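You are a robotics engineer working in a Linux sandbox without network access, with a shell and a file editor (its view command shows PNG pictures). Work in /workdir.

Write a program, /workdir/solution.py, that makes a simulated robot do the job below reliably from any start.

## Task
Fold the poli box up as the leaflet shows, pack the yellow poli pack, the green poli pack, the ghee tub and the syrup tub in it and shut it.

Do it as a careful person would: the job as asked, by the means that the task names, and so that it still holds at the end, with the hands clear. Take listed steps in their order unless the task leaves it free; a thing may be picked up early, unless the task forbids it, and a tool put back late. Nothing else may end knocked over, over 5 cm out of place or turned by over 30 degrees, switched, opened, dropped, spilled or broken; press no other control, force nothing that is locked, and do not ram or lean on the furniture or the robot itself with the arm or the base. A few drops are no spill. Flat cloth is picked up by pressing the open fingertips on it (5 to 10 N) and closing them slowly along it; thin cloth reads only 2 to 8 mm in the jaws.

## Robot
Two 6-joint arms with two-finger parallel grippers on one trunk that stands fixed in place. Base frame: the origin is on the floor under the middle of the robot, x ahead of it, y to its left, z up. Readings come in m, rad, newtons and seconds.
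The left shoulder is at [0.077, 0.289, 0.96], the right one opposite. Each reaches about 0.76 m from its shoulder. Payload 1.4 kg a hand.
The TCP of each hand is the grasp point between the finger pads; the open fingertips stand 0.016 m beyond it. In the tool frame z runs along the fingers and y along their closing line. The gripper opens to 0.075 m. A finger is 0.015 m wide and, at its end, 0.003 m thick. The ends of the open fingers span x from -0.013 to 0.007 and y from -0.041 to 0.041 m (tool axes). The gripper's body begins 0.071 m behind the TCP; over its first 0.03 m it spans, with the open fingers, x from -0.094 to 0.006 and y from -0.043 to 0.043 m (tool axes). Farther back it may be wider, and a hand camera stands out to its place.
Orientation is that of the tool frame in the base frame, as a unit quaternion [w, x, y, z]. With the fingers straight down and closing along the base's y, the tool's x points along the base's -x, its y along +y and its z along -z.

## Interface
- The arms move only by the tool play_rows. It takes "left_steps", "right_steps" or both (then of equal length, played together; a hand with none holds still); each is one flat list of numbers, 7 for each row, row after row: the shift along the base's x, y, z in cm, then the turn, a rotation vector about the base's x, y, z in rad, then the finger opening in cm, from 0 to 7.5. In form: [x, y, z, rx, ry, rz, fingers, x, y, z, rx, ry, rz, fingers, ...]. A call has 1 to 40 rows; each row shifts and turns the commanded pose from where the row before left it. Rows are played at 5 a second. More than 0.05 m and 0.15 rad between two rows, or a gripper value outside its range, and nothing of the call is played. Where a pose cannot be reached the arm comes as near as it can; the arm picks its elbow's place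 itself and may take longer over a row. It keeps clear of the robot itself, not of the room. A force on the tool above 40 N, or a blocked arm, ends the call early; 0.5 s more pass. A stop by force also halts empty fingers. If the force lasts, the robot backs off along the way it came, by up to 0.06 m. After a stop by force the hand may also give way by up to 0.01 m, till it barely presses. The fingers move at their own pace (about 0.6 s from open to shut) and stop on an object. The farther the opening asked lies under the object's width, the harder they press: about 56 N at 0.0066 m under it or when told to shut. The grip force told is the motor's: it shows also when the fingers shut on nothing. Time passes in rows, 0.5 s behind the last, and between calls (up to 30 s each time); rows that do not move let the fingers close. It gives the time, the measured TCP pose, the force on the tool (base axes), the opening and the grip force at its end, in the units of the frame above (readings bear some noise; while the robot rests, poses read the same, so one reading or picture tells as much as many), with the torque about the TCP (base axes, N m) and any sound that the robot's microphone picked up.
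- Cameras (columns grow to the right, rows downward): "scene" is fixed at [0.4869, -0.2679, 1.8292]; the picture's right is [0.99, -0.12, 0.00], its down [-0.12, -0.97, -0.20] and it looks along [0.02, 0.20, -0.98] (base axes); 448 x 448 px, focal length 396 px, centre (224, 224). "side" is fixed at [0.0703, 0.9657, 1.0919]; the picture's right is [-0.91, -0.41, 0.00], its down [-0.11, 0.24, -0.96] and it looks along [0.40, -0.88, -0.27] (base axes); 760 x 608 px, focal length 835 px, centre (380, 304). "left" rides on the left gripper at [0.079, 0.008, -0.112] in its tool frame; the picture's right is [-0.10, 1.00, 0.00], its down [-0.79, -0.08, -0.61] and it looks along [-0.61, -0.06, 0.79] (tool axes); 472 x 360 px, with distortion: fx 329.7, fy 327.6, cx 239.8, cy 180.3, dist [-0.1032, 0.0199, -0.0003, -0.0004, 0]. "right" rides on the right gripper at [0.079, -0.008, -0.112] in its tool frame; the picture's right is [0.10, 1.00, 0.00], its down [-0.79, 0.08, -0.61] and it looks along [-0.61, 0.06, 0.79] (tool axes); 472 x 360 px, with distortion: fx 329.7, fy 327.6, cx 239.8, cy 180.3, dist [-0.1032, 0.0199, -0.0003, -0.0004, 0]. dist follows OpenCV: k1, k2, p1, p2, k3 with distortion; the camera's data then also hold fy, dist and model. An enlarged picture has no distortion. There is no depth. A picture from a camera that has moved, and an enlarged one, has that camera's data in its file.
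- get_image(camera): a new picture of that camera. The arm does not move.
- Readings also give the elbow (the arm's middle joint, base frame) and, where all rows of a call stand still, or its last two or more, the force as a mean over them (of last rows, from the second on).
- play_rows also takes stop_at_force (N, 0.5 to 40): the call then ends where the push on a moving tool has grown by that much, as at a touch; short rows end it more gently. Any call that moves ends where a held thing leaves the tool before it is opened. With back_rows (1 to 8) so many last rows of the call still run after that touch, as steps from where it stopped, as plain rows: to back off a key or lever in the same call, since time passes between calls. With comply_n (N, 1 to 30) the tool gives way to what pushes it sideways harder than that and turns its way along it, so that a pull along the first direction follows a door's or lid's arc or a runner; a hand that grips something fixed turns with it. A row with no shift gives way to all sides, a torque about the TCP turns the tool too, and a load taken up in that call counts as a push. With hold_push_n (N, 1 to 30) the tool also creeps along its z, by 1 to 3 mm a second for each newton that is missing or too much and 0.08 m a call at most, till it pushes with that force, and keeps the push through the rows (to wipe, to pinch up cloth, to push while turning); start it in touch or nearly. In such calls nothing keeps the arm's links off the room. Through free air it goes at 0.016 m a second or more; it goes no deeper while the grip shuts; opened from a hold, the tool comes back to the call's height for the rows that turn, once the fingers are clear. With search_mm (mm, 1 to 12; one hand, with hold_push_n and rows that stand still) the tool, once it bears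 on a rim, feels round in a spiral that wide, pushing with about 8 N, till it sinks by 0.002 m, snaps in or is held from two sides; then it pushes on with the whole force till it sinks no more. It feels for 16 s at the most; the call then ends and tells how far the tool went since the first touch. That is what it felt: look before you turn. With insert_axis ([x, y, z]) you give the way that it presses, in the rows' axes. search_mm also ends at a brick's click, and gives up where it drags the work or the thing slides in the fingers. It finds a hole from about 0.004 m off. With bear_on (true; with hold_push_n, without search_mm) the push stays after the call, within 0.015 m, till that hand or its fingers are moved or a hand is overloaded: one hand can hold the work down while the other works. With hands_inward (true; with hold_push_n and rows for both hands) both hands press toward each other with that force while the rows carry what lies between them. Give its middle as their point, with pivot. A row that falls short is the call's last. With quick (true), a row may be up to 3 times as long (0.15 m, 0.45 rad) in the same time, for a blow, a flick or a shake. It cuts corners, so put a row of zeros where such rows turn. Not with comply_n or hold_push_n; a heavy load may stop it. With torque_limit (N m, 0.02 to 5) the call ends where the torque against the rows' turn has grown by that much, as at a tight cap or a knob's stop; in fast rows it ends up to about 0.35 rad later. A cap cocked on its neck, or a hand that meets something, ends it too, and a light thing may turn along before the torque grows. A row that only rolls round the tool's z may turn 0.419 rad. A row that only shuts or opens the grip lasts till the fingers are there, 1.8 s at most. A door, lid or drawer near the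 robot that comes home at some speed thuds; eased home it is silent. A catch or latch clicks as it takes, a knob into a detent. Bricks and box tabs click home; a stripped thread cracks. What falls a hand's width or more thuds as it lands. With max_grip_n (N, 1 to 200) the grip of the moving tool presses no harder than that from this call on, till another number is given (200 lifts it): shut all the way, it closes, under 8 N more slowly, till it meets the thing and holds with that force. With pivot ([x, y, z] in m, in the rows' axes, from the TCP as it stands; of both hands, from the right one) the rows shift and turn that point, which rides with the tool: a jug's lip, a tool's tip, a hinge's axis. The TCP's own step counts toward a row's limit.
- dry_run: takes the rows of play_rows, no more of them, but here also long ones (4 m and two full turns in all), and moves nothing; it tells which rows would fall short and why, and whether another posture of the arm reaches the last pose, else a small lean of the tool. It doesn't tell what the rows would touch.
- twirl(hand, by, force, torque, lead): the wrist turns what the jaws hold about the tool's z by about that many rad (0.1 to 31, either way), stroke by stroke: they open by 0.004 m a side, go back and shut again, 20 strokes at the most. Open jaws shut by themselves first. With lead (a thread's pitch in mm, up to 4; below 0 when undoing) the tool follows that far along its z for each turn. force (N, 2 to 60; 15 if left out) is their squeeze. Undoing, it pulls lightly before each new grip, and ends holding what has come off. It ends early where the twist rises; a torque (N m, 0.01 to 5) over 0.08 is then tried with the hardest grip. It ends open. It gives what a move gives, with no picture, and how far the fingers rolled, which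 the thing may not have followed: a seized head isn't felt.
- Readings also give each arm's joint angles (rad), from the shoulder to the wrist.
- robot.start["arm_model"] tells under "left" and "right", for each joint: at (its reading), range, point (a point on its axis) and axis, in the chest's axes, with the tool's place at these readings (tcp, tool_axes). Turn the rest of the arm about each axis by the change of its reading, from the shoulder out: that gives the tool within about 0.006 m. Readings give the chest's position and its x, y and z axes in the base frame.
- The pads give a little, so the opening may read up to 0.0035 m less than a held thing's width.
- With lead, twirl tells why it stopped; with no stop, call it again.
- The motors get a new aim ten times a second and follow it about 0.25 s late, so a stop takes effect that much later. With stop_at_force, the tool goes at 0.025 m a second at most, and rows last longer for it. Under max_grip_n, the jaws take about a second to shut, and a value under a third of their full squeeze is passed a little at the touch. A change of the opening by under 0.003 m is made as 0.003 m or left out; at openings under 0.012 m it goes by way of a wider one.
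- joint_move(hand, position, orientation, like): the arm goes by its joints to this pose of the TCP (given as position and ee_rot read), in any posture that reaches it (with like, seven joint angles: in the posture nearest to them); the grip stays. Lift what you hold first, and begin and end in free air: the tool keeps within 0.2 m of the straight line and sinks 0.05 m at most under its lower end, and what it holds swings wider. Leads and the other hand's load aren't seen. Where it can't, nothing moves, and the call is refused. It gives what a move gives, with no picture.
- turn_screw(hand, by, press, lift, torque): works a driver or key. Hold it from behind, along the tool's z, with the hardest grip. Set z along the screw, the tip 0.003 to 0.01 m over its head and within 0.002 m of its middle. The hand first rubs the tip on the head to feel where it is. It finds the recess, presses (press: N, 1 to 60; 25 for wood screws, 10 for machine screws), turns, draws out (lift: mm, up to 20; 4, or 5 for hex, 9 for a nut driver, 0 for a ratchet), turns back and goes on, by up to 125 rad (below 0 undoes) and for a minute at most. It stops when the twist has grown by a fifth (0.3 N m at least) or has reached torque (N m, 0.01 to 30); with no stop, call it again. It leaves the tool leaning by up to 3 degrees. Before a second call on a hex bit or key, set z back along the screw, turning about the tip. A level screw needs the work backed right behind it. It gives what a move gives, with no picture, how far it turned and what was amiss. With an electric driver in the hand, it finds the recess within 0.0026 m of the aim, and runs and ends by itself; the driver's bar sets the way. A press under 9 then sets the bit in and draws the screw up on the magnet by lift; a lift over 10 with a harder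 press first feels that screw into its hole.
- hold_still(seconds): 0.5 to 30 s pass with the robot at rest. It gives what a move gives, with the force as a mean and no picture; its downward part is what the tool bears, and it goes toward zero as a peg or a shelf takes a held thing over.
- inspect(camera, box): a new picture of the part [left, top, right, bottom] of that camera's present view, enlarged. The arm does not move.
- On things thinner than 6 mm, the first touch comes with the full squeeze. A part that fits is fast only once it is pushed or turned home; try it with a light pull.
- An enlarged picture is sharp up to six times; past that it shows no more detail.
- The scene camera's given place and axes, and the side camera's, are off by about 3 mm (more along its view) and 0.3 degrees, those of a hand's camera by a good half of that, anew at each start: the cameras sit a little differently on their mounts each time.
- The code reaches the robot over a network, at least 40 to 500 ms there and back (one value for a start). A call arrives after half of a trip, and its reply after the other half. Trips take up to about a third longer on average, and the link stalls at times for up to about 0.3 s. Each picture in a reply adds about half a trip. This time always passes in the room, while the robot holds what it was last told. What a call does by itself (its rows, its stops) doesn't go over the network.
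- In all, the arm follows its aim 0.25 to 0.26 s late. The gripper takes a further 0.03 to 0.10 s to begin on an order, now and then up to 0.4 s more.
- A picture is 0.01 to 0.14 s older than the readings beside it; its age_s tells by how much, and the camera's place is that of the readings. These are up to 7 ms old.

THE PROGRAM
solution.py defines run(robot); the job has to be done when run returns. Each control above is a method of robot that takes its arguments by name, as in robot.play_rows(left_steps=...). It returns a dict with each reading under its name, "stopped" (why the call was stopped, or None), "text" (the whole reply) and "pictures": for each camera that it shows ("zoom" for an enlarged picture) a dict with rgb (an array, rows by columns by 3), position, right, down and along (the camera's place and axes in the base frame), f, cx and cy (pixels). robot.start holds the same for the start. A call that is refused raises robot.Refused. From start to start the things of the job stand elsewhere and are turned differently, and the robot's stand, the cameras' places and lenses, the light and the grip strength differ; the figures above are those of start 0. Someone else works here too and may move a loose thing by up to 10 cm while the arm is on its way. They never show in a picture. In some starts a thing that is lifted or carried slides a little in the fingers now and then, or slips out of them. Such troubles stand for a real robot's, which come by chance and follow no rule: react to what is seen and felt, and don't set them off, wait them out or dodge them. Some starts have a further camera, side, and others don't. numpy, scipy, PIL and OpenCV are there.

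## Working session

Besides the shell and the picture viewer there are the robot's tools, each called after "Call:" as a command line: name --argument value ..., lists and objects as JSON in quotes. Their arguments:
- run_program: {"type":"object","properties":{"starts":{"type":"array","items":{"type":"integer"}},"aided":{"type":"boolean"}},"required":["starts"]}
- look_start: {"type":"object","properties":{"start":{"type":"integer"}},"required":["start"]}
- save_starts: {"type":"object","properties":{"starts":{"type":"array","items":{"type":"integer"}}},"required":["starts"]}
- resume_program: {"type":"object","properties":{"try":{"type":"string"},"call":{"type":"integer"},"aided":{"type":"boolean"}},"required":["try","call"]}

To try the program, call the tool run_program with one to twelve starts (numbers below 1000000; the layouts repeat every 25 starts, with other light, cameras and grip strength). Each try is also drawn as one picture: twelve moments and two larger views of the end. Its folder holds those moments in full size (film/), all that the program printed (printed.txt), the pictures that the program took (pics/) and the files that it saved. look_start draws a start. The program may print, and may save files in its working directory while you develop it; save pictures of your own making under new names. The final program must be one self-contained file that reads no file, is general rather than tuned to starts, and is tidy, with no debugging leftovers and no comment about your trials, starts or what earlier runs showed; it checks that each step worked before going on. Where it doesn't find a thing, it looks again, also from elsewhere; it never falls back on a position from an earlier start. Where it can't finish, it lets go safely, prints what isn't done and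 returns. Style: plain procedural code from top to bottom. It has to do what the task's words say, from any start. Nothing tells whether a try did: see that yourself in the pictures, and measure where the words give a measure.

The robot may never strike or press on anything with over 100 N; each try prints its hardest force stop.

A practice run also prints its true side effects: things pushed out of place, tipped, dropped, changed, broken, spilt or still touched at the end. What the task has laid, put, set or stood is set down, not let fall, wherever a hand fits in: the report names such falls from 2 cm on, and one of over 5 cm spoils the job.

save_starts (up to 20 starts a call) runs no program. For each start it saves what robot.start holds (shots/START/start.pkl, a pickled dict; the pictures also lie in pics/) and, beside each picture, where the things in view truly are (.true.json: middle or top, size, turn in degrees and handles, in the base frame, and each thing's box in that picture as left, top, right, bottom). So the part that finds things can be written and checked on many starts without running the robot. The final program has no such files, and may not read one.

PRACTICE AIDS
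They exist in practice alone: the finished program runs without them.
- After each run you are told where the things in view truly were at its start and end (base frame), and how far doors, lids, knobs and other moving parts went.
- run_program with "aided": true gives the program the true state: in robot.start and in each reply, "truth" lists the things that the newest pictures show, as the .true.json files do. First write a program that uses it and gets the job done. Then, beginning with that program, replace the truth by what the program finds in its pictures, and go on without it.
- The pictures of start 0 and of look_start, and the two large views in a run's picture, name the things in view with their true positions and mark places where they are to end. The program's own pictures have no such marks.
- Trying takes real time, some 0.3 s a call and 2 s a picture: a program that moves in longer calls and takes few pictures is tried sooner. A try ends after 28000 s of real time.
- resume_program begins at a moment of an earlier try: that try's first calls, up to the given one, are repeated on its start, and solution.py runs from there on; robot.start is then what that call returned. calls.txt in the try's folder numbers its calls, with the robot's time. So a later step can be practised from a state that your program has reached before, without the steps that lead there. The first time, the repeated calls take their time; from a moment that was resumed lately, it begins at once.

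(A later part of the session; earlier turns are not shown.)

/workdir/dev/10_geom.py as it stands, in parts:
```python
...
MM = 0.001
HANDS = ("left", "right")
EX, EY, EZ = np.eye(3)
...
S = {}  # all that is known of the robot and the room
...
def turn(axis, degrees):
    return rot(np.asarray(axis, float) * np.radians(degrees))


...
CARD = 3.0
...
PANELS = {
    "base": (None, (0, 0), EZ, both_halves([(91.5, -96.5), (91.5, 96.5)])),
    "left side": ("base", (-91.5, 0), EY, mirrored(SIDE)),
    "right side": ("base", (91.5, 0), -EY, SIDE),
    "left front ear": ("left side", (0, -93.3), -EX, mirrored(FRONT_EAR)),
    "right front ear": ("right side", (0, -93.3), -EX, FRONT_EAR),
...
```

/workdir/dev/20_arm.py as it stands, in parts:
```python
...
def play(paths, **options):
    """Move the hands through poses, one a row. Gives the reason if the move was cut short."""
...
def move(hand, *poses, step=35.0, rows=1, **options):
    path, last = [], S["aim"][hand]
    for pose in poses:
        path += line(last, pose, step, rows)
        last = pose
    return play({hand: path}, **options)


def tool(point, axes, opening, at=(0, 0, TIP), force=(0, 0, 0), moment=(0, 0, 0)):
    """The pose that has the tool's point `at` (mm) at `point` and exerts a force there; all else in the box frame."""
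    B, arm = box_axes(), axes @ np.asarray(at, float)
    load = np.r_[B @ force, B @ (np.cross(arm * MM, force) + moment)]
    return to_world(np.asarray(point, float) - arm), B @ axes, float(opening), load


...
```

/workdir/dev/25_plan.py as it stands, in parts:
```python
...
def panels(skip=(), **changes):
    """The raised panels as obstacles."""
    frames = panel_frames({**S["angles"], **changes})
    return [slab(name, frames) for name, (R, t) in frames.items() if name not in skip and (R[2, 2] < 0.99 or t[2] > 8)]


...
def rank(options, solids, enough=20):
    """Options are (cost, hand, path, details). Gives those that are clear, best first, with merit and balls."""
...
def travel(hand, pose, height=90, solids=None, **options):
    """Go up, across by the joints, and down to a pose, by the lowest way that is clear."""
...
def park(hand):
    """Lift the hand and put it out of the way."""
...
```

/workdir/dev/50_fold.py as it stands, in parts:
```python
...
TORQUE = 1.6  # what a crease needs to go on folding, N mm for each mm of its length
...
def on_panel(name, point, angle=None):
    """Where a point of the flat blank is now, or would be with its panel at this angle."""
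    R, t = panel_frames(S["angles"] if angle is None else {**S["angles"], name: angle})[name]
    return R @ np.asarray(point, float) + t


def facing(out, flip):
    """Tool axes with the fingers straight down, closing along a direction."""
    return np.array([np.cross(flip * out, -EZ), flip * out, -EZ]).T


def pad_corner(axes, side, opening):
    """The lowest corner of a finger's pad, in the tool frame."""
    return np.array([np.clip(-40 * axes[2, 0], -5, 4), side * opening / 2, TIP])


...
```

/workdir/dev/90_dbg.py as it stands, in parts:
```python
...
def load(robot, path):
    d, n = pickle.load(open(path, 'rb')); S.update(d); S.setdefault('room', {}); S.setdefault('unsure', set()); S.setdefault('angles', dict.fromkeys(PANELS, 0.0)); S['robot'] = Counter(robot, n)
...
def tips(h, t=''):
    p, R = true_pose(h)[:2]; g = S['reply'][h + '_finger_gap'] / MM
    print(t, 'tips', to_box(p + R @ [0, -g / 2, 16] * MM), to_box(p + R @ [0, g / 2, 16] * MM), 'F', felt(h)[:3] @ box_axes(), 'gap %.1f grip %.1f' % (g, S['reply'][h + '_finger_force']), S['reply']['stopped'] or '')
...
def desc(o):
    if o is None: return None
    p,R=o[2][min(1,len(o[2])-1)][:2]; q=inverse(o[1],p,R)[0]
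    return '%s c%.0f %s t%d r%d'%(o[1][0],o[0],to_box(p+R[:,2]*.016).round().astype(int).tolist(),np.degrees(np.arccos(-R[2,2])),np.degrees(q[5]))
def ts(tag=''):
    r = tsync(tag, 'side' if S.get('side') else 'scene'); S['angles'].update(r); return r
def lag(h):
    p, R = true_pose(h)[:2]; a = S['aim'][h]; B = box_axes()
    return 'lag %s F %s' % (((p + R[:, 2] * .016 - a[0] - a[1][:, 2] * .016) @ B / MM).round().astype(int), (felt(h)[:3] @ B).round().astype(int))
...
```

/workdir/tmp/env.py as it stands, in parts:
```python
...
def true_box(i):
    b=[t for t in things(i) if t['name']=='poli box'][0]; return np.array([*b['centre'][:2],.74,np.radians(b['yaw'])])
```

```bash
cd /workdir; cat dev/90_dbg.py; cat /tmp/e.py; cat dev/build.sh; cat tmp/env.py
```

```text
import pickle, time
np.set_printoptions(precision=1, suppress=True, linewidth=200)
LOG = []
def dump(): pickle.dump(LOG, open('log.pkl', 'wb'))
class Counter:
    def __init__(s, r, n=0): s.r = r; s.n = n; s.start = getattr(r, "start", None); s.Refused = getattr(r, "Refused", None)
    def __getattr__(s, k):
        def f(**kw):
            s.n += 1
            s.last = getattr(s.r, k)(**kw)
            if k == 'play_rows' and not s.last['stopped'] and 'out of reach' not in s.last['text']:
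                for h in HANDS:
                    LOG.append((h, s.n, h + '_steps' in kw, S['sent'][h], S['lead'][h], S['aim'][h], joints(h, s.last), s.last[h + '_position'], s.last[h + '_ee_rot'], s.last[h + '_wrist_force'], s.last[h + '_moment']))
            return s.last
        return f
def save(tag):
    print('SAVED', tag, 'call', S['robot'].n)
    pickle.dump(({k: v for k, v in S.items() if k != 'robot'}, S['robot'].n), open(f'state_{tag}.pkl', 'wb'))
def load(robot, path):
    d, n = pickle.load(open(path, 'rb')); S.update(d); S.setdefault('room', {}); S.setdefault('unsure', set()); S.setdefault('angles', dict.fromkeys(PANELS, 0.0)); S['robot'] = Counter(robot, n)
SHORT = lambda n: ''.join(w[0] for w in n.split()[2:]).upper()
def angles(tag='', cam='scene'):
    if cam == 'scene': scene_picture(to_world([[-150, -200, 0], [150, -200, 0], [-150, 200, 0], [150, 200, 0]])); r = S['robot'].last
    elif cam == 'side': r = side()
    else: r = S['robot'].get_image(camera=cam)
    T = r.get('truth', [])
    b = [t for t in T if t['name'] == 'poli box']
    print(tag, '#%d' % S['robot'].n, ' '.join(f"{SHORT(t['name'])}={t['now']:.0f}" for t in T if 'now' in t and abs(t['now']) > .6), [(to_box(t['centre']).round(), round(t['yaw'] - np.degrees(S['box'][3]), 1), t['tilt']) for t in b])
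def side(at=(0, 0, 40), size=0.3):
    c = camera_of(S['side']); P = to_world(at); u = project(c, P); s = size / 2 * c['f'] / ((P - c['position']) @ c['axes'][:, 2])
    H, W = c['rgb'].shape[:2]; s = min(s, H / 2 - 1); u = np.clip(u, s, [W - s, H - s])
    return S['robot'].inspect(camera='side', box=[int(u[0] - s), int(u[1] - s), int(u[0] + s), int(u[1] + s)])
def show(h, tag=''):
    p, R = true_pose(h)[:2]; a = S['aim'][h]; B = box_axes()
    print(tag, h[0], 'tip', to_box(p + R[:, 2] * TIP * MM), 'lag', (p - a[0]) @ B / MM, 'rot', np.degrees(rotvec(R @ a[1].T)) @ B, 'F', felt(h)[:3] @ B, 'gap %.1f' % (S['reply'][h + '_finger_gap'] / MM), S['reply']['stopped'] or '', [l for l in S['reply']['text'].split('\n') if 'sound' in l or 'click' in l or 'short' in l] or '')
def setup(robot):
    begin(Counter(robot)); S['room'] = {}; S['angles'] = dict.fromkeys(PANELS, 0.0); S['side'] = robot.start['pictures'].get('side')
    S['flat edges'] = flat_edges(); S['sights'] = []; S['cal']['scene'] = np.zeros(6)
    for h in HANDS: park(h)
    S['scene'] = scene_picture()
    S['box'], score = find_blank(S['scene'], TABLE)
    sight_blank(scene_picture(to_world([[-150, -210, 0], [150, -210, 0], [-150, 370, 0], [150, 370, 0]])), 12)
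    solve_calibration()
    for h in HANDS:
        calibrate(h, 6); park(h)
    print(S['box'] * [1000, 1000, 1000, 57.296], score)
    for h in HANDS: c = S['cal'][h]; print(h, np.degrees(c[:12]), c[12:15] * 1000)
    save('cal')
def tips(h, t=''):
    p, R = true_pose(h)[:2]; g = S['reply'][h + '_finger_gap'] / MM
    print(t, 'tips', to_box(p + R @ [0, -g / 2, 16] * MM), to_box(p + R @ [0, g / 2, 16] * MM), 'F', felt(h)[:3] @ box_axes(), 'gap %.1f grip %.1f' % (g, S['reply'][h + '_finger_force']), S['reply']['stopped'] or '')
def truth(cam='scene'):
    if cam == 'scene': scene_picture(to_world([[-150, -200, 0], [150, -200, 0], [-150, 200, 0], [150, 200, 0]])); r = S['robot'].last
    elif cam == 'side': r = side()
    else: r = S['robot'].get_image(camera=cam)
    return r.get('truth', [])
def tsync(tag='', cam='side'):
    T = truth(cam); b = [t for t in T if t['name'] == 'poli box']
    if b:
        v = np.r_[b[0]['centre'][:2], 0, np.radians(b[0]['yaw'])]
        if 'toff' not in S: S['toff'] = S['box'] - v
        old = S['box'].copy(); S['box'] = v + S['toff']
        d = (S['box'] - old) * [1000, 1000, 1000, 57.3]
    print(tag, '#%d' % S['robot'].n, ' '.join(f"{SHORT(t['name'])}={t['now']:.0f}" for t in T if 'now' in t and abs(t['now']) > .6), ('moved', d[[0, 1, 3]].round().tolist(), 'tilt', b[0]['tilt']) if b and (np.abs(d).max() > 1.1 or b[0]['tilt']) else '')
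    return {t['name'][9:]: t['now'] for t in T if 'now' in t}
def fp(panel, p, **ang):
    A = {n: 0.0 for n in PANELS}; A.update({k.replace('_', ' '): v for k, v in ang.items()})
    R, t = panel_frames(A)[panel]; return R @ np.array(p, float) + t
def check(h, poses, tag=''):
    r = [inverse(h, *p[:2])[1] for p in poses]
    if min(r) < 0.02: print('ROOM', tag, h, np.round(r, 2).tolist())
def desc(o):
    if o is None: return None
    p,R=o[2][min(1,len(o[2])-1)][:2]; q=inverse(o[1],p,R)[0]
    return '%s c%.0f %s t%d r%d'%(o[1][0],o[0],to_box(p+R[:,2]*.016).round().astype(int).tolist(),np.degrees(np.arccos(-R[2,2])),np.degrees(q[5]))
def ts(tag=''):
    r = tsync(tag, 'side' if S.get('side') else 'scene'); S['angles'].update(r); return r
def lag(h):
    p, R = true_pose(h)[:2]; a = S['aim'][h]; B = box_axes()
    return 'lag %s F %s' % (((p + R[:, 2] * .016 - a[0] - a[1][:, 2] * .016) @ B / MM).round().astype(int), (felt(h)[:3] @ B).round().astype(int))
def do_side(name):
    m, w, hold = plan_side(name); print(name, round(m), desc(w), desc(hold)); h = w[1]
    take_hold(hold); travel(h, w[3][0][0], 60)
    for stroke, top in zip(w[3], (9, 10, 13)):
        bad = work(h, stroke[:top], hold); ts('  ' + lag(h))
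        if bad: raise Trouble(bad)
        work(h, stroke[top:], hold)
    park(h); park(hold[1]); ts('rest')
def do_ear(name):
    m, w, hold = plan_ear(name); print(name, round(m), desc(w), desc(hold)); h = w[1]; stroke = w[3]
    take_hold(hold); travel(h, stroke[0], 80)
    work(h, stroke[:9], hold, 7); ts('  ' + lag(h)); work(h, stroke[9:13], hold, 7); ts('  ' + lag(h) + ' gap %.1f/%.1f' % (gap(h), stroke[12][2])); work(h, stroke[13:], hold, 10)
    park(h); park(hold[1]); ts('rest')
def run(robot):
    load(robot,'/workdir/runs/033_start7/state_cal.pkl'); S['unsure']=set(HANDS)
    for h in HANDS: park(h)
    ts()
    try:
        for n in ('right side','left side'): do_side(n); save(n[0])
    finally: dump()
#!/bin/bash
# usage: dev/build.sh  (experiment on stdin)
cd /workdir; cat dev/[1-9]?_*.py > solution.py; cat >> solution.py; python3 -m py_compile solution.py
import pickle,sys,glob,json,time,os
os.chdir('/workdir'); sys.path.insert(0,'tmp')
for f in sorted(glob.glob('dev/[1-9]?_*.py')): exec(compile(open(f).read(),f,'exec'))
class Fake:
    def __init__(s,i): s.start=pickle.load(open(f'shots/{i}/start.pkl','rb'))
def things(i): return json.load(open(glob.glob(f'shots/{i}/pics/*scene.true.json')[0]))['things']
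def true_box(i):
    b=[t for t in things(i) if t['name']=='poli box'][0]; return np.array([*b['centre'][:2],.74,np.radians(b['yaw'])])
```

View /workdir/start0/pics/000_side.png

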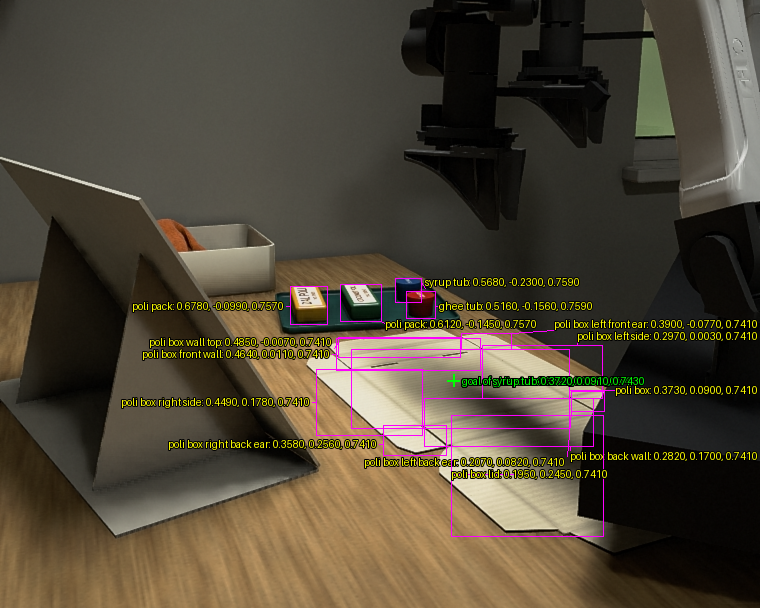

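```bash
cd /workdir; cat dev/30_see.py dev/40_cal.py; ls tmp; cat shots/0/pics/*scene.true.json | python3 -c "
import json,sys
d=json.load(sys.stdin)
for t in d['things']: print({k:v for k,v in t.items() if k!='box'})"
```

```text
# ---------------------------------------------------------------- pictures

def camera_of(picture):
    cam = dict(picture)
    cam["position"] = np.array(picture["position"], float)
    cam["axes"] = Rotation.from_matrix(np.array([picture[k] for k in ("right", "down", "along")], float).T).as_matrix()
    return cam


def moved(cam, M, t):
    return dict(cam, position=M @ cam["position"] + t, axes=M @ cam["axes"])


def nudged(cam, v):
    """The camera shifted and turned by v, in its own axes."""
    return dict(cam, position=cam["position"] + cam["axes"] @ v[:3], axes=cam["axes"] @ rot(v[3:]))


def project(cam, points):
    """Pixel indices of points; those far outside the view land outside the picture."""
    d = (points - cam["position"]) @ cam["axes"]
    depth = np.maximum(d[..., 2], 0.005)
    x, y = d[..., 0] / depth, d[..., 1] / depth
    if cam.get("dist") is not None:
        r2 = np.minimum(x * x + y * y, 1.6)
        gain = 1 + cam["dist"][0] * r2 + cam["dist"][1] * r2 * r2
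        x, y = x * gain, y * gain
    return np.stack([cam["f"] * x + cam["cx"] - 0.5, cam.get("fy", cam["f"]) * y + cam["cy"] - 0.5], -1)


def sample(image, uv):
    return ndimage.map_coordinates(image, [uv[..., 1], uv[..., 0]], order=1)


def gripper_parts(opening):
    """Corners (tool frame, mm) of convex pieces that make up the gripper."""
    parts = []
    for s in (-1, 1):
        g = opening / 2
        parts.append([(x, s * (g + y), z) for x, y, z in (
            (-8, 0, 16), (6, 0, 16), (-8, 3, 16), (6, 3, 16), (-56, 0, -37), (-56, 16, -37),
            (8, 0, -71), (8, 26, -71), (-94, 0, -71), (-94, 26, -71), (-94, 0, -58), (-94, 26, -58))])
    parts.append([(x, y, z) for x in (-94, 8) for y in (-52, 52) for z in (-71, -100)])
    return [np.array(part, float) for part in parts]


def paint(mask, cam, corners):
    """Mark what a convex thing covers in a picture."""
    points = np.vstack([np.linspace(a, b, 4) for a in corners for b in corners])
    points = points[(points - cam["position"]) @ cam["axes"][:, 2] > 0.012]
    if len(points) > 2:
        hull = cv2.convexHull(np.clip(project(cam, points), -3000, 3000).astype(np.int32))
        cv2.fillConvexPoly(mask, hull, 1)


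def hand_picture(hand):
    """A picture of a hand's camera, placed by the readings, with its own fingers masked."""
    cam = camera_of(S["robot"].get_image(camera=hand)["pictures"][hand])
    p, R = read_pose(hand)
    mask = np.zeros(cam["rgb"].shape[:2], np.uint8)
    for part in gripper_parts(gap(hand)):
        paint(mask, cam, p + part * MM @ R.T)
    cam.update(hand=hand, q=joints(hand), tool=(p, R), hidden=cv2.dilate(mask, np.ones((15, 15))) > 0)
    return cam


def corrected(cam, cal=None):
    """A camera put where it truly is."""
    if "hand" in cam:
        cal = S["cal"][cam["hand"]] if cal is None else cal
        p0, R0 = cam["tool"]
        p1, R1 = forward(cam["hand"], cam["q"] + joint_errors(cam["hand"], cam["q"], cal=cal))[:2]
        return nudged(moved(cam, R1 @ R0.T, p1 - R1 @ R0.T @ p0), cal[12:])
    return nudged(cam, S["cal"]["scene"] if cal is None else cal)


def scene_picture(points=None):
    """A picture of the scene camera, enlarged to the given points."""
    if points is None:
        cam = camera_of(S["robot"].get_image(camera="scene")["pictures"]["scene"])
    else:
        uv = project(S["scene"], points)
        size = S["scene"]["rgb"].shape[0]
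        half = int(np.clip((uv.max(0) - uv.min(0)).max() / 2 + 6, size / 12, size / 2))
        u, v = np.clip((uv.max(0) + uv.min(0)) / 2, half, size - half).astype(int).tolist()
        reply = S["robot"].inspect(camera="scene", box=[u - half, v - half, u + half, v + half])
        cam = camera_of(reply["pictures"]["zoom"])
    cam["hidden"] = np.zeros(cam["rgb"].shape[:2], bool)
    return cam


def slopes(cam, blur=0.8):
    """The gradient of the logarithm of the blue channel, in which card stands out against wood."""
    gy, gx = np.gradient(ndimage.gaussian_filter(np.log(cam["rgb"][..., 2].astype(np.float32) + 20), blur))
    gx[cam["hidden"]] = gy[cam["hidden"]] = 0
    return gx, gy


PLAN = (0.0, -0.8, 0.003, 334, 534)  # the table plan: x and y of its corner, m a cell, cells along x and y


def plan_points(z):
    x, y = np.meshgrid(np.arange(PLAN[3]), np.arange(PLAN[4]), indexing="ij")
    return np.stack([PLAN[0] + x * PLAN[2], PLAN[1] + y * PLAN[2], np.full(x.shape, z)], -1)


def plan_view(cam, z):
    """The picture laid on the level plane at height z."""
    uv = project(cam, plan_points(z)).astype(np.float32)
    return cv2.remap(np.ascontiguousarray(cam["rgb"]), uv[..., 0], uv[..., 1], cv2.INTER_LINEAR).astype(np.float32)


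def find_blank(cam, table):
    """Search the whole table for the flat blank's outline. Gives its pose and how well it fits."""
    view = plan_view(cam, table + CARD * MM)
    pale = ndimage.gaussian_filter(np.log((view[..., 2] + 8) / (view[..., 0] + 8)) + 0.4 * np.log(view[..., 1] + 8), 0.7)
    dark = ndimage.binary_dilation(view.max(2) < 40, iterations=1)
    gx, gy = np.gradient(pale)
    weight = ~dark / np.sqrt(gx ** 2 + gy ** 2 + 0.04 ** 2)
    gx, gy = (np.pad(g * weight, 140).astype(np.float32) for g in (gx, gy))
    points, normals = flat_edges()
    best = (-1.0, None)
    for degrees in np.arange(-180, 180, 2.0):
        M = turn(EZ, degrees)
        cells, n = np.round(points @ M.T * MM / PLAN[2]).astype(int) + 140, normals @ M.T
        score = 0
        for g, k in ((gx, 0), (gy, 1)):
            kernel = np.zeros((281, 281), np.float32)
            np.add.at(kernel, (cells[:, 0], cells[:, 1]), -n[:, k])
            score = score + cv2.matchTemplate(g, kernel, cv2.TM_CCORR)
        i, j = np.unravel_index(score.argmax(), score.shape)
        if score[i, j] > best[0]:
            best = score[i, j], np.array([PLAN[0] + i * PLAN[2], PLAN[1] + j * PLAN[2], table, np.radians(degrees)])
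    return best[1], best[0] / len(points)


# ---------------------------------------------------------------- calibration on the flat blank

def edge_normals(cam, points, normals):
    """Pixels of edge points, and the unit normals of the edges in the picture."""
    uv = project(cam, points)
    out = project(cam, points + normals * MM) - uv
    tangent = project(cam, points + np.cross(normals, EZ) * MM) - uv
    across = np.c_[tangent[:, 1], -tangent[:, 0]]
    across *= np.sign((across * out).sum(1))[:, None] / (np.linalg.norm(across, axis=1)[:, None] + 1e-9)
    return uv, across


def fit_blank(cam, reach, doubt):
    """Turn and shift a camera till the flat blank's edges fall on those in its picture.

    Gives the camera, the information matrix of its pose and the number of edge points that were found.
    """
    points, normals = S["flat edges"]
    points, normals = to_world(points), normals @ box_axes().T
    d = (points - cam["position"]) @ cam["axes"]
    seen = (d[:, 2] > 0.03) & (np.linalg.norm(d, axis=1) < 1.5 * d[:, 2])
    points, normals = points[seen], normals[seen]
    gx, gy = slopes(cam)
    wide_x, wide_y = slopes(cam, 1.7)
    size = np.array(gx.shape[::-1])
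    uv, across = edge_normals(cam, points, normals)
    centre, span = np.array([cam["cx"], cam["cy"]]), np.arange(-reach, reach + 1, 2)
    shifts = np.stack(np.meshgrid(span, span), -1).reshape(-1, 2)
    best = (-1e9, 0.0, (0, 0))
    for roll in np.radians(np.arange(-(reach // 6), reach // 6 + 1)) * ("hand" in cam):
        px = np.round((uv - centre) @ rot(EZ * roll)[:2, :2].T + centre + shifts[:, None]).astype(int)
        inside = ((px >= 0) & (px < size)).all(-1)
        px[~inside] = 0
        fall = -(wide_x[px[..., 1], px[..., 0]] * across[:, 0] + wide_y[px[..., 1], px[..., 0]] * across[:, 1])
        score = (np.clip(fall, -0.02, 0.04) * inside).sum(1)
        best = max(best, (score.max(), roll, tuple(shifts[score.argmax()])))
    v = np.array([0, 0, 0, best[2][1] / cam["f"], -best[2][0] / cam["f"], -best[1]])
    prior = np.diag(np.asarray(doubt) ** -2.0)
    for width in (8, 6, 4, 3, 2, 2):
        uv, across = edge_normals(nudged(cam, v), points, normals)
        offsets = np.arange(-width, width + 0.1, 0.25)
        probe = uv[:, None] + offsets[:, None] * across[:, None]
        fall = -(sample(gx, probe) * across[:, :1] + sample(gy, probe) * across[:, 1:])
        peak = fall.argmax(1)
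        found = (fall.max(1) > 0.025) & (peak > 0) & (peak < len(offsets) - 1)
        J = np.stack([((project(nudged(cam, v + e * 1e-4), points) - uv) * across).sum(1) / 1e-4 for e in np.eye(6)], 1)
        step = np.zeros(6)
        for _ in range(5):
            weight = found / (1 + ((offsets[peak] - J @ step) / (width / 4)) ** 2)
            information = J.T @ (J * weight[:, None])
            step = np.linalg.solve(information + prior, J.T @ (weight * offsets[peak]) - prior @ v)
        v += step
    return nudged(cam, v), information, int((weight > 0.4).sum())


def in_box_frame(cam, box):
    R = rot(EZ * box[3])
    return R.T @ (cam["position"] - box[:3]), R.T @ cam["axes"]


def sight_blank(cam, reach):
    """Measure where a camera stands to the blank, and keep that for the calibration."""
    fitted, information, count = fit_blank(corrected(cam), reach, [0.01] * 3 + [0.06] * 3)
    if count < 50:
        return False
    slack = np.diag(np.array([0.0005] * 3 + [0.0018] * 3) ** 2) * ("hand" in cam)
    spread = np.linalg.inv(information + np.eye(6) * 1e-3) + slack
    bare = {k: cam[k] for k in ("position", "axes", "hand", "q", "tool") if k in cam}
    S["sights"].append((bare, in_box_frame(fitted, S["box"]), np.linalg.cholesky(np.linalg.inv(spread)).T))
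    return True


def solve_calibration():
    """The errors of the arms and cameras and the blank's pose that explain all sights best."""
    slots = {"left": np.arange(18), "right": np.arange(18, 36), "scene": np.arange(36, 42)}
    guess = np.r_[ARM_GUESS, ARM_GUESS, np.zeros(6), S["box"][:2], TABLE, S["box"][3]]
    doubt = np.r_[ARM_DOUBT, ARM_DOUBT, 0.003, 0.003, 0.006, [0.005] * 3, 0.1, 0.1, 0.002, 0.5]
    x = np.r_[S["cal"]["left"], S["cal"]["right"], S["cal"]["scene"], S["box"]]

    def miss(x, cam, seen, scale):
        p, R = in_box_frame(corrected(cam, x[slots[cam.get("hand", "scene")]]), x[42:])
        return scale @ np.r_[seen[1].T @ (p - seen[0]), rotvec(seen[1].T @ R)]

    for _ in range(3):
        A, b = np.diag(doubt ** -2.0), (guess - x) / doubt ** 2
        for sight in S["sights"]:
            r, J = miss(x, *sight), np.zeros((6, len(x)))
            for k in np.r_[slots[sight[0].get("hand", "scene")], 42:46]:
                J[:, k] = (miss(x + np.eye(len(x))[k] * 1e-5, *sight) - r) / 1e-5
            weight = 1 / (1 + r @ r / 60)
            A, b = A + weight * J.T @ J, b - weight * J.T @ r
        x = x + np.linalg.solve(A, b)
    S["cal"].update({name: x[index] for name, index in slots.items()})
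    S["box"] = x[42:]
    return [float(np.linalg.norm(miss(x, *sight))) for sight in S["sights"]]


CAMERA = np.array([79.0, 0.0, -112.0])


def calibrate(hand, count):
    """Look at the blank from poses that differ in all joints."""
    rng, poses = np.random.default_rng(0), []
    for _ in range(1500):
        target = to_world([rng.uniform(-90, 90), rng.uniform(-130, 60), 0])
        R = (turn(EZ, heading(hand, target)) @ turn(EY, rng.uniform(-50, 15)) @ turn(EX, rng.uniform(-35, 35))
             @ turn(EZ, rng.uniform(-90, 90)) @ DOWN)
        look = R @ unit([-0.4, 0, 0.9])
        eye = target - look * rng.uniform(0.21, 0.30)
        p = eye - R @ CAMERA * MM
        if look[2] > -0.7 or eye[0] < 0.23 or p[0] < 0.25 or p[2] < TABLE + 0.085:
            continue
        q, room = inverse(hand, p, R)
        if room > 0.05 and abs(q[5]) < 1.7 and abs(q[3]) < 1.4 and q[2] > 0.45 and assess(hand, [[(p, R, 75.0, NO_LOAD)]], [])[0] > 20:
            poses.append((q, p, R))
        if len(poses) == 50:
            break
    chosen = poses[:1]
    while len(chosen) < min(count, len(poses)):
        chosen.append(max(poses, key=lambda a: min(np.linalg.norm((a[0] - b[0]) * [2, 2, 1, 2, 2, 1]) for b in chosen)))
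    for k, (q, p, R) in enumerate(sorted(chosen, key=lambda a: a[0][5])):
        travel(hand, (p, R, 75.0, NO_LOAD), 130 if k == 0 else 0)
        if sight_blank(hand_picture(hand), 36 if k < 2 else 18):
            misses = solve_calibration()
    print(hand, np.round(misses, 1))

006_start0.pkl
006_start21.pkl
20_arm_old.py
a.png
e1.py
env.py
fit0.py
fit1.py
fitcol.py
mont.py
ov.py
rect.py
sheet.py
sheet0.png
sheet18.png
sheet9.png
t1.py
t_all.py
t_find.py
t_k.py
t_plan.py
{'name': 'poli box', 'centre': [0.373, 0.09, 0.741], 'size': [0.183, 0.193, 0.003], 'yaw': 49.0, 'tilt': 0, 'foot_top_z': [0.74, 0.743]}
{'name': 'poli pack', 'centre': [0.678, -0.099, 0.757], 'size': [0.125, 0.046, 0.026], 'yaw': -55.0, 'tilt': 0, 'foot_top_z': [0.744, 0.77]}
{'name': 'poli box inside', 'top': [0.372, 0.091, 0.743], 'size': [0.156, 0.156], 'yaw': 49.0}
{'name': 'poli pack', 'centre': [0.612, -0.145, 0.757], 'size': [0.125, 0.046, 0.026], 'yaw': -55.0, 'tilt': 0, 'foot_top_z': [0.744, 0.77]}
{'name': 'ghee tub', 'centre': [0.516, -0.156, 0.759], 'size': [0.042, 0.042, 0.031], 'yaw': -55.0, 'tilt': 0, 'foot_top_z': [0.744, 0.775]}
{'name': 'syrup tub', 'centre': [0.568, -0.23, 0.759], 'size': [0.042, 0.042, 0.031], 'yaw': -55.0, 'tilt': 0, 'foot_top_z': [0.744, 0.775]}
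{'name': 'poli box back wall', 'centre': [0.282, 0.17, 0.741], 'moves': 'turns', 'axis': [0.66, 0.75, 0.0], 'pivot': [0.3, 0.154, 0.741], 'now': -0.0, 'shut_open': [90.0, 0.0]}
{'name': 'poli box left side', 'centre': [0.297, 0.003, 0.741], 'moves': 'turns', 'axis': [-0.75, 0.66, 0.0], 'pivot': [0.313, 0.021, 0.741], 'now': 0.0, 'shut_open': [90.0, 0.0]}
{'name': 'poli box left back ear', 'centre': [0.207, 0.082, 0.741], 'handles': [[0.198, 0.103, 0.741]], 'moves': 'turns', 'axis': [0.66, 0.75, 0.0], 'pivot': [0.227, 0.064, 0.741], 'now': 0.0, 'shut_open': [90.0, 0.0]}
{'name': 'poli box right side', 'centre': [0.449, 0.178, 0.741], 'moves': 'turns', 'axis': [0.75, -0.66, 0.0], 'pivot': [0.433, 0.159, 0.741], 'now': 0.0, 'shut_open': [90.0, 0.0]}
{'name': 'poli box right back ear', 'centre': [0.358, 0.256, 0.741], 'handles': [[0.34, 0.267, 0.741]], 'moves': 'turns', 'axis': [0.66, 0.75, 0.0], 'pivot': [0.379, 0.239, 0.741], 'now': 0.0, 'shut_open': [90.0, 0.0]}
{'name': 'poli box front wall', 'centre': [0.464, 0.011, 0.741], 'moves': 'turns', 'axis': [-0.66, -0.75, 0.0], 'pivot': [0.446, 0.027, 0.741], 'now': -0.0, 'shut_open': [90.0, 0.0]}
{'name': 'poli box left front ear', 'centre': [0.39, -0.077, 0.741], 'handles': [[0.413, -0.085, 0.741]], 'moves': 'turns', 'axis': [-0.66, -0.75, 0.0], 'pivot': [0.367, -0.059, 0.741], 'now': -0.0, 'shut_open': [90.0, 0.0]}
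{'name': 'poli box lid', 'centre': [0.195, 0.245, 0.741], 'moves': 'turns', 'axis': [0.66, 0.75, 0.0], 'pivot': [0.264, 0.185, 0.741], 'now': 0.0, 'shut_open': [90.0, 0.0]}
{'name': 'poli box wall top', 'centre': [0.485, -0.007, 0.741], 'moves': 'turns', 'axis': [-0.66, -0.75, 0.0], 'pivot': [0.482, -0.005, 0.741], 'now': -0.0, 'shut_open': [90.0, 0.0]}
{'name': 'poli box left lid wing', 'centre': [0.123, 0.168, 0.741], 'handles': [[0.106, 0.165, 0.741]], 'moves': 'turns', 'axis': [-0.75, 0.66, 0.0], 'pivot': [0.138, 0.18, 0.741], 'now': 0.0, 'shut_open': [90.0, 0.0]}
```

```bash
cd /workdir; ls runs | head -50; ls runs/*/ | head -40; ls runs/00[1-6]*/pics | head -80; cat shots/0/pics/*scene.true.json | python3 -c "
import json,sys
d=json.load(sys.stdin)
print(d.keys())
for t in d['things'][16:]: print({k:v for k,v in t.items() if k!='box'})"
```

```text
003_start9
004_start4
005_start0
006_start0
006_start21
007_start0
008_start0
009_start0
010_start0
011_start0
012_start0
013_start0
014_start0
015_start0
016_start0
017_start0
018_start0
019_start0
020_start0
021_start0
022_start0
023_start0
024_start0
025_start0
026_start0
027_start0
028_start0
029_start0
030_start0
031_start7
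032_start0
033_start7
034_start7
035_start7
036_start7
037_start7
038_start7
039_start7
runs/003_start9/:
calls.txt
film
film.png
pics
printed.txt
solution.py

runs/004_start4/:
calls.txt
film
film.png
pics
printed.txt
solution.py

runs/005_start0/:
calls.txt
film
film.png
pics
printed.txt
solution.py

runs/006_start0/:
cal.pkl
calls.txt
film
film.png
pics
printed.txt
solution.py

runs/006_start21/:
cal.pkl
calls.txt
film
film.png
pics
printed.txt
runs/003_start9/pics:
000_left.json
000_left.png
000_right.json
000_right.png
000_scene.json
000_scene.png
000_side.json
000_side.png
001_zoom.json
001_zoom.png
002_zoom.json
002_zoom.png
003_zoom.json
003_zoom.png
004_zoom.json
004_zoom.png
005_zoom.json
005_zoom.png

runs/004_start4/pics:
000_left.json
000_left.png
000_right.json
000_right.png
000_scene.json
000_scene.png
000_side.json
000_side.png
001_zoom.json
001_zoom.png
002_zoom.json
002_zoom.png
003_zoom.json
003_zoom.png
004_zoom.json
004_zoom.png
005_zoom.json
005_zoom.png
006_zoom.json
006_zoom.png
007_zoom.json
007_zoom.png
008_zoom.json
008_zoom.png
010_zoom.json
010_zoom.png

runs/005_start0/pics:
000_left.json
000_left.png
000_right.json
000_right.png
000_scene.json
000_scene.png
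000_side.json
000_side.png
016_zoom.json
016_zoom.png
019_zoom.json
019_zoom.png
021_zoom.json
021_zoom.png
024_zoom.json
024_zoom.png
025_left.json
025_left.png

runs/006_start0/pics:
000_left.json
000_left.png
000_right.json
000_right.png
000_scene.json
000_scene.png
000_side.json
000_side.png
005_left.json
005_left.png
007_left.json
dict_keys(['time_s', 'things'])
```

View /workdir/tmp/sheet0.png

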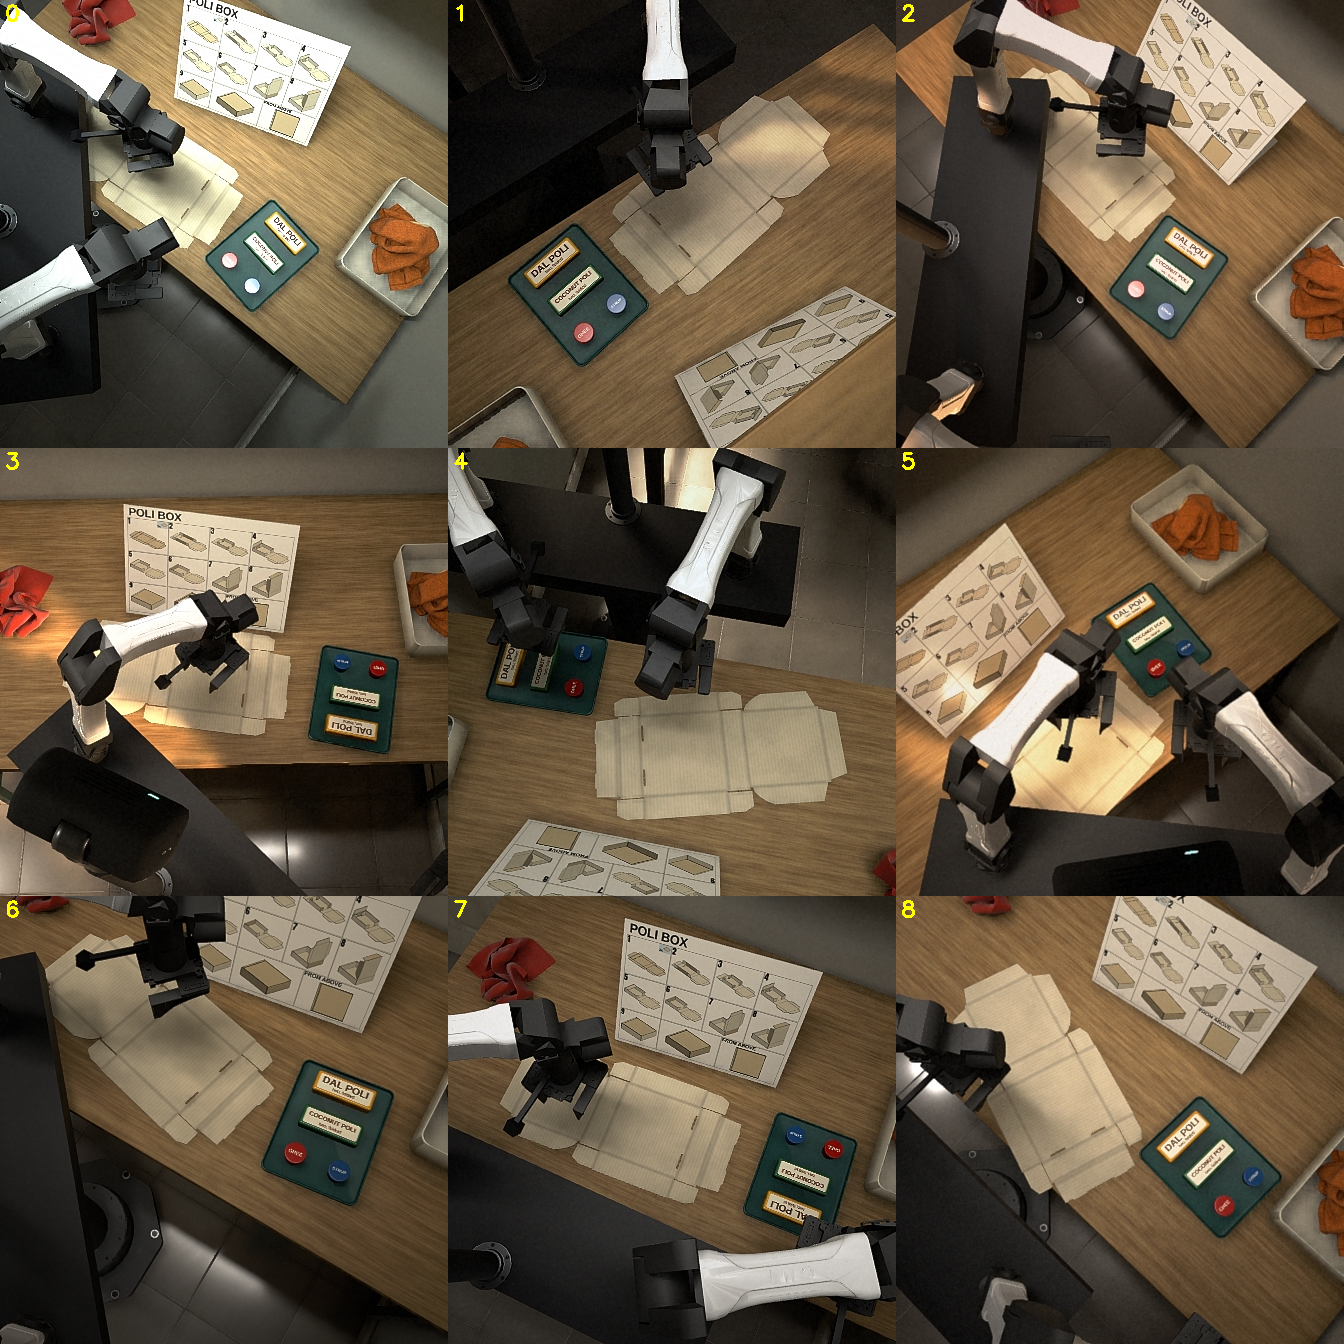

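```bash
cd /workdir
cat > dev/52_pry.py <<'E'


def pry_poses(name, y, upright, top=42.0, press=18.0, assist=3.0):
    """One fingertip bears on the base and slides to the crease, while the other takes the side's edge up."""
    _, point, axis, _ = PANELS[name]
    out = np.cross(EZ, axis)
    side = np.sign(upright[:, 1] @ out)
    edge, hinge = np.array([139.6 * out[0], y, 0]), np.array([point[0], y, CARD])

    def pose(angle, inside, share=0.0, off=0.0, up=0.0, load=1.0, spread=0.0, squeeze=1.5):
        tip = on_panel(name, edge, angle) + out * off
        span = tip - (hinge - out * inside)
        span[2] -= 3 * max(0.0, span[2]) / np.linalg.norm(span)
        axes, opening = turn(axis, np.degrees(np.arctan2(span[2], span @ out))) @ upright, np.linalg.norm(span)
        outer = turn(axis, angle) @ EZ * share * TORQUE * 186 / 48 - EZ * spread * load
        net = -(EZ * press + out * assist * (off == 0)) * load
        return tool(tip - span + EZ * up, axes, opening - squeeze * (off == 0), pad_corner(axes, -side, opening), net, np.cross(span * MM, outer))

    down = [pose(0, 22, off=4, up=12, load=0), pose(0, 22, off=4, load=0), pose(0, 22, off=4, spread=7), pose(0, 21, spread=7)]
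    lift = [pose(0, 18, spread=3), pose(2, 15, 0.2), pose(7, 12, 0.55), pose(13, 9, 1), pose(19, 6, 1), pose(25, 3, 1), pose(31, 0, 1)]
    lift += [pose(a, 0, 1) for a in np.arange(37, top + 1, 5)]
    away = [pose(top, 4, off=14, load=0.3), pose(top - 10, 4, off=16, up=8, load=0)]
    return down, lift, away


def plan_pry(name, **settings):
    works = []
    for y in (-60, -30, 0, 30, 60):
        for flip in (-1, 1):
            for lean in (-30, -15, 0, 15, 30):
                down, lift, away = pry_poses(name, y, turn(EX, lean) @ facing(EX, flip), **settings)
                works += [(abs(lean) / 2 + abs(y) / 30, hand, [down[0], down[3], lift[4], lift[-1], away[1]], (down, lift, away)) for hand in HANDS]
    ranked = rank(works, panels((name,)))
    return ranked[0][:2] if ranked else (0, None)
E
cat >> dev/90_dbg.py <<'E'
def do_pry(name, **kw):
    m, w = plan_pry(name, **kw); h = w[1]; down, lift, away = w[3]; print(name, round(m), desc(w))
    travel(h, down[0], 60); move(h, *down[1:], step=5); tips(h, '  pressed')
    bad = play({h: lift}); tips(h, '  top'); r = ts('  ' + lag(h))
    move(h, *away, step=8); return h
E
cat > /tmp/e.py <<'E'
def run(robot):
    load(robot,'/workdir/runs/033_start7/state_cal.pkl'); S['unsure']=set(HANDS)
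    for h in HANDS: park(h)
    ts()
    for n in ('right side','left side'):
        h = do_pry(n); park(h); ts('rest')
E
dev/build.sh < /tmp/e.py; cat > tmp/t2.py <<'E'
exec(open('/workdir/tmp/env.py').read())
load(None,'/workdir/runs/033_start7/state_cal.pkl')
for i in range(25):
    S['box']=true_box(i)
    print(i,[(round(m),desc(w)) for m,w in (plan_pry(n) for n in ('right side','left side'))])
E
python3 tmp/t2.py
```

```text
0 [(20, 'l c0 [105, 0, 2] t2 r-20'), (20, 'l c0 [-105, 0, 2] t2 r8')]
1 [(10, 'l c8 [105, 35, 3] t15 r-60'), (20, 'l c0 [-105, 0, 2] t2 r-43')]
2 [(20, 'l c0 [105, 0, 2] t2 r-42'), (10, 'l c10 [-105, -55, 3] t15 r-1')]
3 [(20, 'l c0 [105, 0, 2] t2 r-54'), (20, 'l c0 [-105, 0, 2] t2 r-28')]
4 [(0, None), (20, 'l c0 [-105, 0, 2] t2 r110')]
5 [(20, 'l c0 [105, 0, 2] t2 r-26'), (15, 'l c2 [-105, -60, 2] t2 r9')]
6 [(20, 'l c0 [105, 0, 2] t2 r-48'), (20, 'l c0 [-105, 0, 2] t2 r-21')]
7 [(12, 'r c8 [105, -5, 3] t15 r-61'), (9, 'r c2 [-105, -60, 2] t2 r98')]
8 [(20, 'r c0 [105, 0, 2] t2 r-47'), (20, 'r c0 [-105, 0, 2] t2 r-22')]
9 [(20, 'l c0 [105, 0, 2] t2 r-31'), (20, 'l c0 [-105, 0, 2] t2 r-3')]
10 [(0, None), (4, 'l c10 [-105, 65, 3] t15 r-87')]
11 [(20, 'l c0 [105, 0, 2] t2 r-15'), (19, 'l c1 [-105, -30, 2] t2 r20')]
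12 [(0, None), (12, 'l c8 [-105, -5, 3] t15 r104')]
13 [(18, 'l c2 [105, -60, 2] t2 r-19'), (-2, 'l c17 [-105, -56, 4] t30 r13')]
14 [(20, 'l c0 [105, 0, 2] t2 r-45'), (-2, 'l c17 [-105, -56, 4] t30 r-2')]
15 [(11, 'l c8 [105, 35, 3] t15 r-54'), (20, 'l c0 [-105, 0, 2] t2 r-33')]
16 [(20, 'l c0 [105, 0, 2] t2 r-45'), (20, 'l c0 [-105, 0, 2] t2 r-17')]
17 [(20, 'l c0 [105, 0, 2] t2 r-4'), (20, 'l c0 [-105, 0, 2] t2 r21')]
18 [(0, None), (20, 'l c0 [-105, 0, 2] t2 r107')]
19 [(20, 'l c0 [105, 0, 2] t2 r-22'), (20, 'l c0 [-105, 0, 2] t2 r7')]
20 [(-4, 'l c10 [105, 65, 3] t15 r-64'), (20, 'l c0 [-105, 0, 2] t2 r-45')]
21 [(20, 'l c0 [105, 0, 2] t2 r-22'), (20, 'l c0 [-105, 0, 2] t2 r7')]
22 [(20, 'l c0 [105, 0, 2] t2 r-43'), (20, 'l c0 [-105, 0, 2] t2 r-15')]
23 [(20, 'l c0 [105, 0, 2] t2 r-16'), (18, 'l c2 [-105, -60, 2] t2 r19')]
24 [(19, 'l c1 [105, -30, 2] t2 r-36'), (0, None)]
```

Call:
resume_program --try "033_start7" --call 31 --aided true

```text
start 7: the program ran to its end; ended at 161 s after 20 calls; force stops 1, the hardest at 40 N; side effects: none; picture: runs/040_start7/film.png
truly, at the start (base frame, m): poli box middle [0.359, -0.152, 0.741], turned 3.0 degrees; poli pack middle [0.31, -0.517, 0.757], turned 92.0 degrees; poli box inside top [0.359, -0.15, 0.743], turned 3.0 degrees; poli pack middle [0.39, -0.514, 0.757], turned 92.0 degrees; ghee tub middle [0.476, -0.556, 0.759], turned 92.0 degrees; syrup tub middle [0.473, -0.466, 0.759], turned 92.0 degrees; poli box left back ear middle [0.237, -0.038, 0.741], turned to 0.0 degrees (shut 90.0, open 0.0); poli box back wall middle [0.352, -0.031, 0.741], turned to -0.0 degrees (shut 90.0, open 0.0); poli box left lid wing middle [0.24, 0.081, 0.741], turned to 0.0 degrees (shut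 90.0, open 0.0); poli box lid middle [0.346, 0.084, 0.741], turned to 0.0 degrees (shut 90.0, open 0.0); poli box left side middle [0.244, -0.158, 0.741], turned to 0.0 degrees (shut 90.0, open 0.0); poli box right back ear middle [0.468, -0.025, 0.741], turned to 0.0 degrees (shut 90.0, open 0.0); poli box right lid wing middle [0.451, 0.093, 0.741], turned to 0.0 degrees (shut 90.0, open 0.0); poli box lid flap middle [0.34, 0.195, 0.741], turned to 0.0 degrees (shut 90.0, open 0.0); poli box right side middle [0.475, -0.145, 0.741], turned to 0.0 degrees (shut 90.0, open 0.0); poli box left front ear middle [0.251, -0.281, 0.741], turned to -0.0 degrees (shut 90.0, open 0.0)
truly, at the end (base frame, m): poli box middle [0.36, -0.149, 0.741], turned 4.0 degrees; poli pack middle [0.31, -0.517, 0.757], turned 92.0 degrees; poli box inside top [0.36, -0.147, 0.743], turned 4.0 degrees; poli pack middle [0.39, -0.514, 0.757], turned 92.0 degrees; ghee tub middle [0.476, -0.556, 0.759], turned 92.0 degrees; syrup tub middle [0.473, -0.466, 0.759], turned 92.0 degrees; poli box inner wall middle [0.371, -0.324, 0.742], turned to -0.0 degrees (shut 90.0, open 0.0); poli box wall top middle [0.369, -0.297, 0.742], turned to 0.0 degrees (shut 90.0, open 0.0); order tray middle [0.395, -0.514, 0.746], turned 92.0 degrees; poli box front wall middle [0.368, -0.27, 0.742], turned to 0.4 degrees (shut 90.0, open 0.0); poli box left front ear middle [0.253, -0.279, 0.742], turned to 0.2 degrees (shut 90.0, open 0.0); poli box lid flap middle [0.338, 0.197, 0.741], turned to 0.0 degrees (shut 90.0, open 0.0); poli box right front ear middle [0.483, -0.264, 0.742], turned to 0.1 degrees (shut 90.0, open 0.0); red napkin middle [0.593, 0.379, 0.755], its own corners [[0.56, 0.349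, 0.741], [0.503, 0.409, 0.747], [0.562, 0.44, 0.743], [0.685, 0.283, 0.741]], 33% lying open; poli box left side middle [0.245, -0.156, 0.742], turned to 1.0 degrees (shut 90.0, open 0.0); poli box right side middle [0.476, -0.142, 0.742], turned to 0.2 degrees (shut 90.0, open 0.0)
truly, parts that move: poli box left back ear turns from 90 (shut) to 0 (open) degrees: 0 at the start, 0 to 0.2 on the way, 0.2 at the end; poli box back wall turns from 90 (shut) to 0 (open) degrees: -0 at the start, -0 to 0.1 on the way, 0 at the end; poli box left lid wing turns from 90 (shut) to 0 (open) degrees: 0 at the start, 0 to 0 on the way, 0 at the end; poli box lid turns from 90 (shut) to 0 (open) degrees: 0 at the start, 0 to 0 on the way, 0 at the end; poli box left side turns from 90 (shut) to 0 (open) degrees: 0 at the start, 0 to 1 on the way, 1 at the end; poli box right back ear turns from 90 (shut) to 0 (open) degrees: 0 at the start, 0 to 0.2 on the way, 0.1 at the end; poli box right lid wing turns from 90 (shut) to 0 (open) degrees: 0 at the start, 0 to 0 on the way, 0 at the end; poli box lid flap turns from 90 (shut) to 0 (open) degrees: 0 at the start, 0 to 0 on the way, 0 at the end
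 #36  
right side 9 r c8 [105, -5, 3] t15 r-62
  pressed tips [140.9  -2.9   4.7] [72.6 -2.6  6.6] F [ -0.7   0.3 -18.8] gap 68.3 grip 2.2 
  top tips [119.3  -3.9  33.7] [84.8 -4.   8.1] F [  1.8  -0.6 -20.9] gap 43.0 grip 0.0 
  lag [-7  1  1] F [  2  -1 -21] #40  ('moved', [-2.0, 1.0, 0.0], 'tilt', 0)
rest #43  
left side 10 r c2 [-105, -60, 2] t2 r98
short: ["right hand out of reach, approached as far as the arm can: row 14 (row 14: the arm would meet the robot's body; short by 0.004 m and 0.017 rad)"]
  pressed tips [-146.1  -62.9    1.5] [-71.9 -62.9   4.1] F [-0.3 -0.3  0.5] gap 74.2 grip 0.1 
short: ["right hand out of reach, approached as far as the arm can: row 1 (row 1: the arm would meet the robot's body; short by 0.025 m and 0.087 rad)"]
  top tips [-142.8  -62.7    1.7] [-75.  -62.6   4.1] F [-0.1 -0.   0.4] gap 67.9 grip 15.0 
  lag [0 0 0] F [0 0 0] #47  
short: [' row 2 (right hand): the force on the tool passed its limit at 40 N (the readings are from after the stop); the commanded pose is now the measured one']
rest #51 LS=1 ('moved', [4.0, 2.0, 1.0], 'tilt', 0)
```

```bash
cd /workdir; cat > /tmp/e.py <<'E'
def run(robot):
    load(robot,'/workdir/runs/020_start0/state_cal.pkl')
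    for h in HANDS: park(h)
    ts()
    for name in ('right side',):
        m, w = plan_pry(name); h = w[1]; down, lift, away = w[3]; print(name, round(m), desc(w))
        travel(h, down[0], 60); move(h, *down[1:3], step=5); tips(h, '  pressed')
        for k,p in enumerate([down[3]]+lift[:7]):
            play({h: [p]}); tips(h, '  %.1f'%p[2]); ts('     ')
        move(h, *away, step=8); park(h); ts('rest')
E
dev/build.sh < /tmp/e.py
```

```text
(no output)
```

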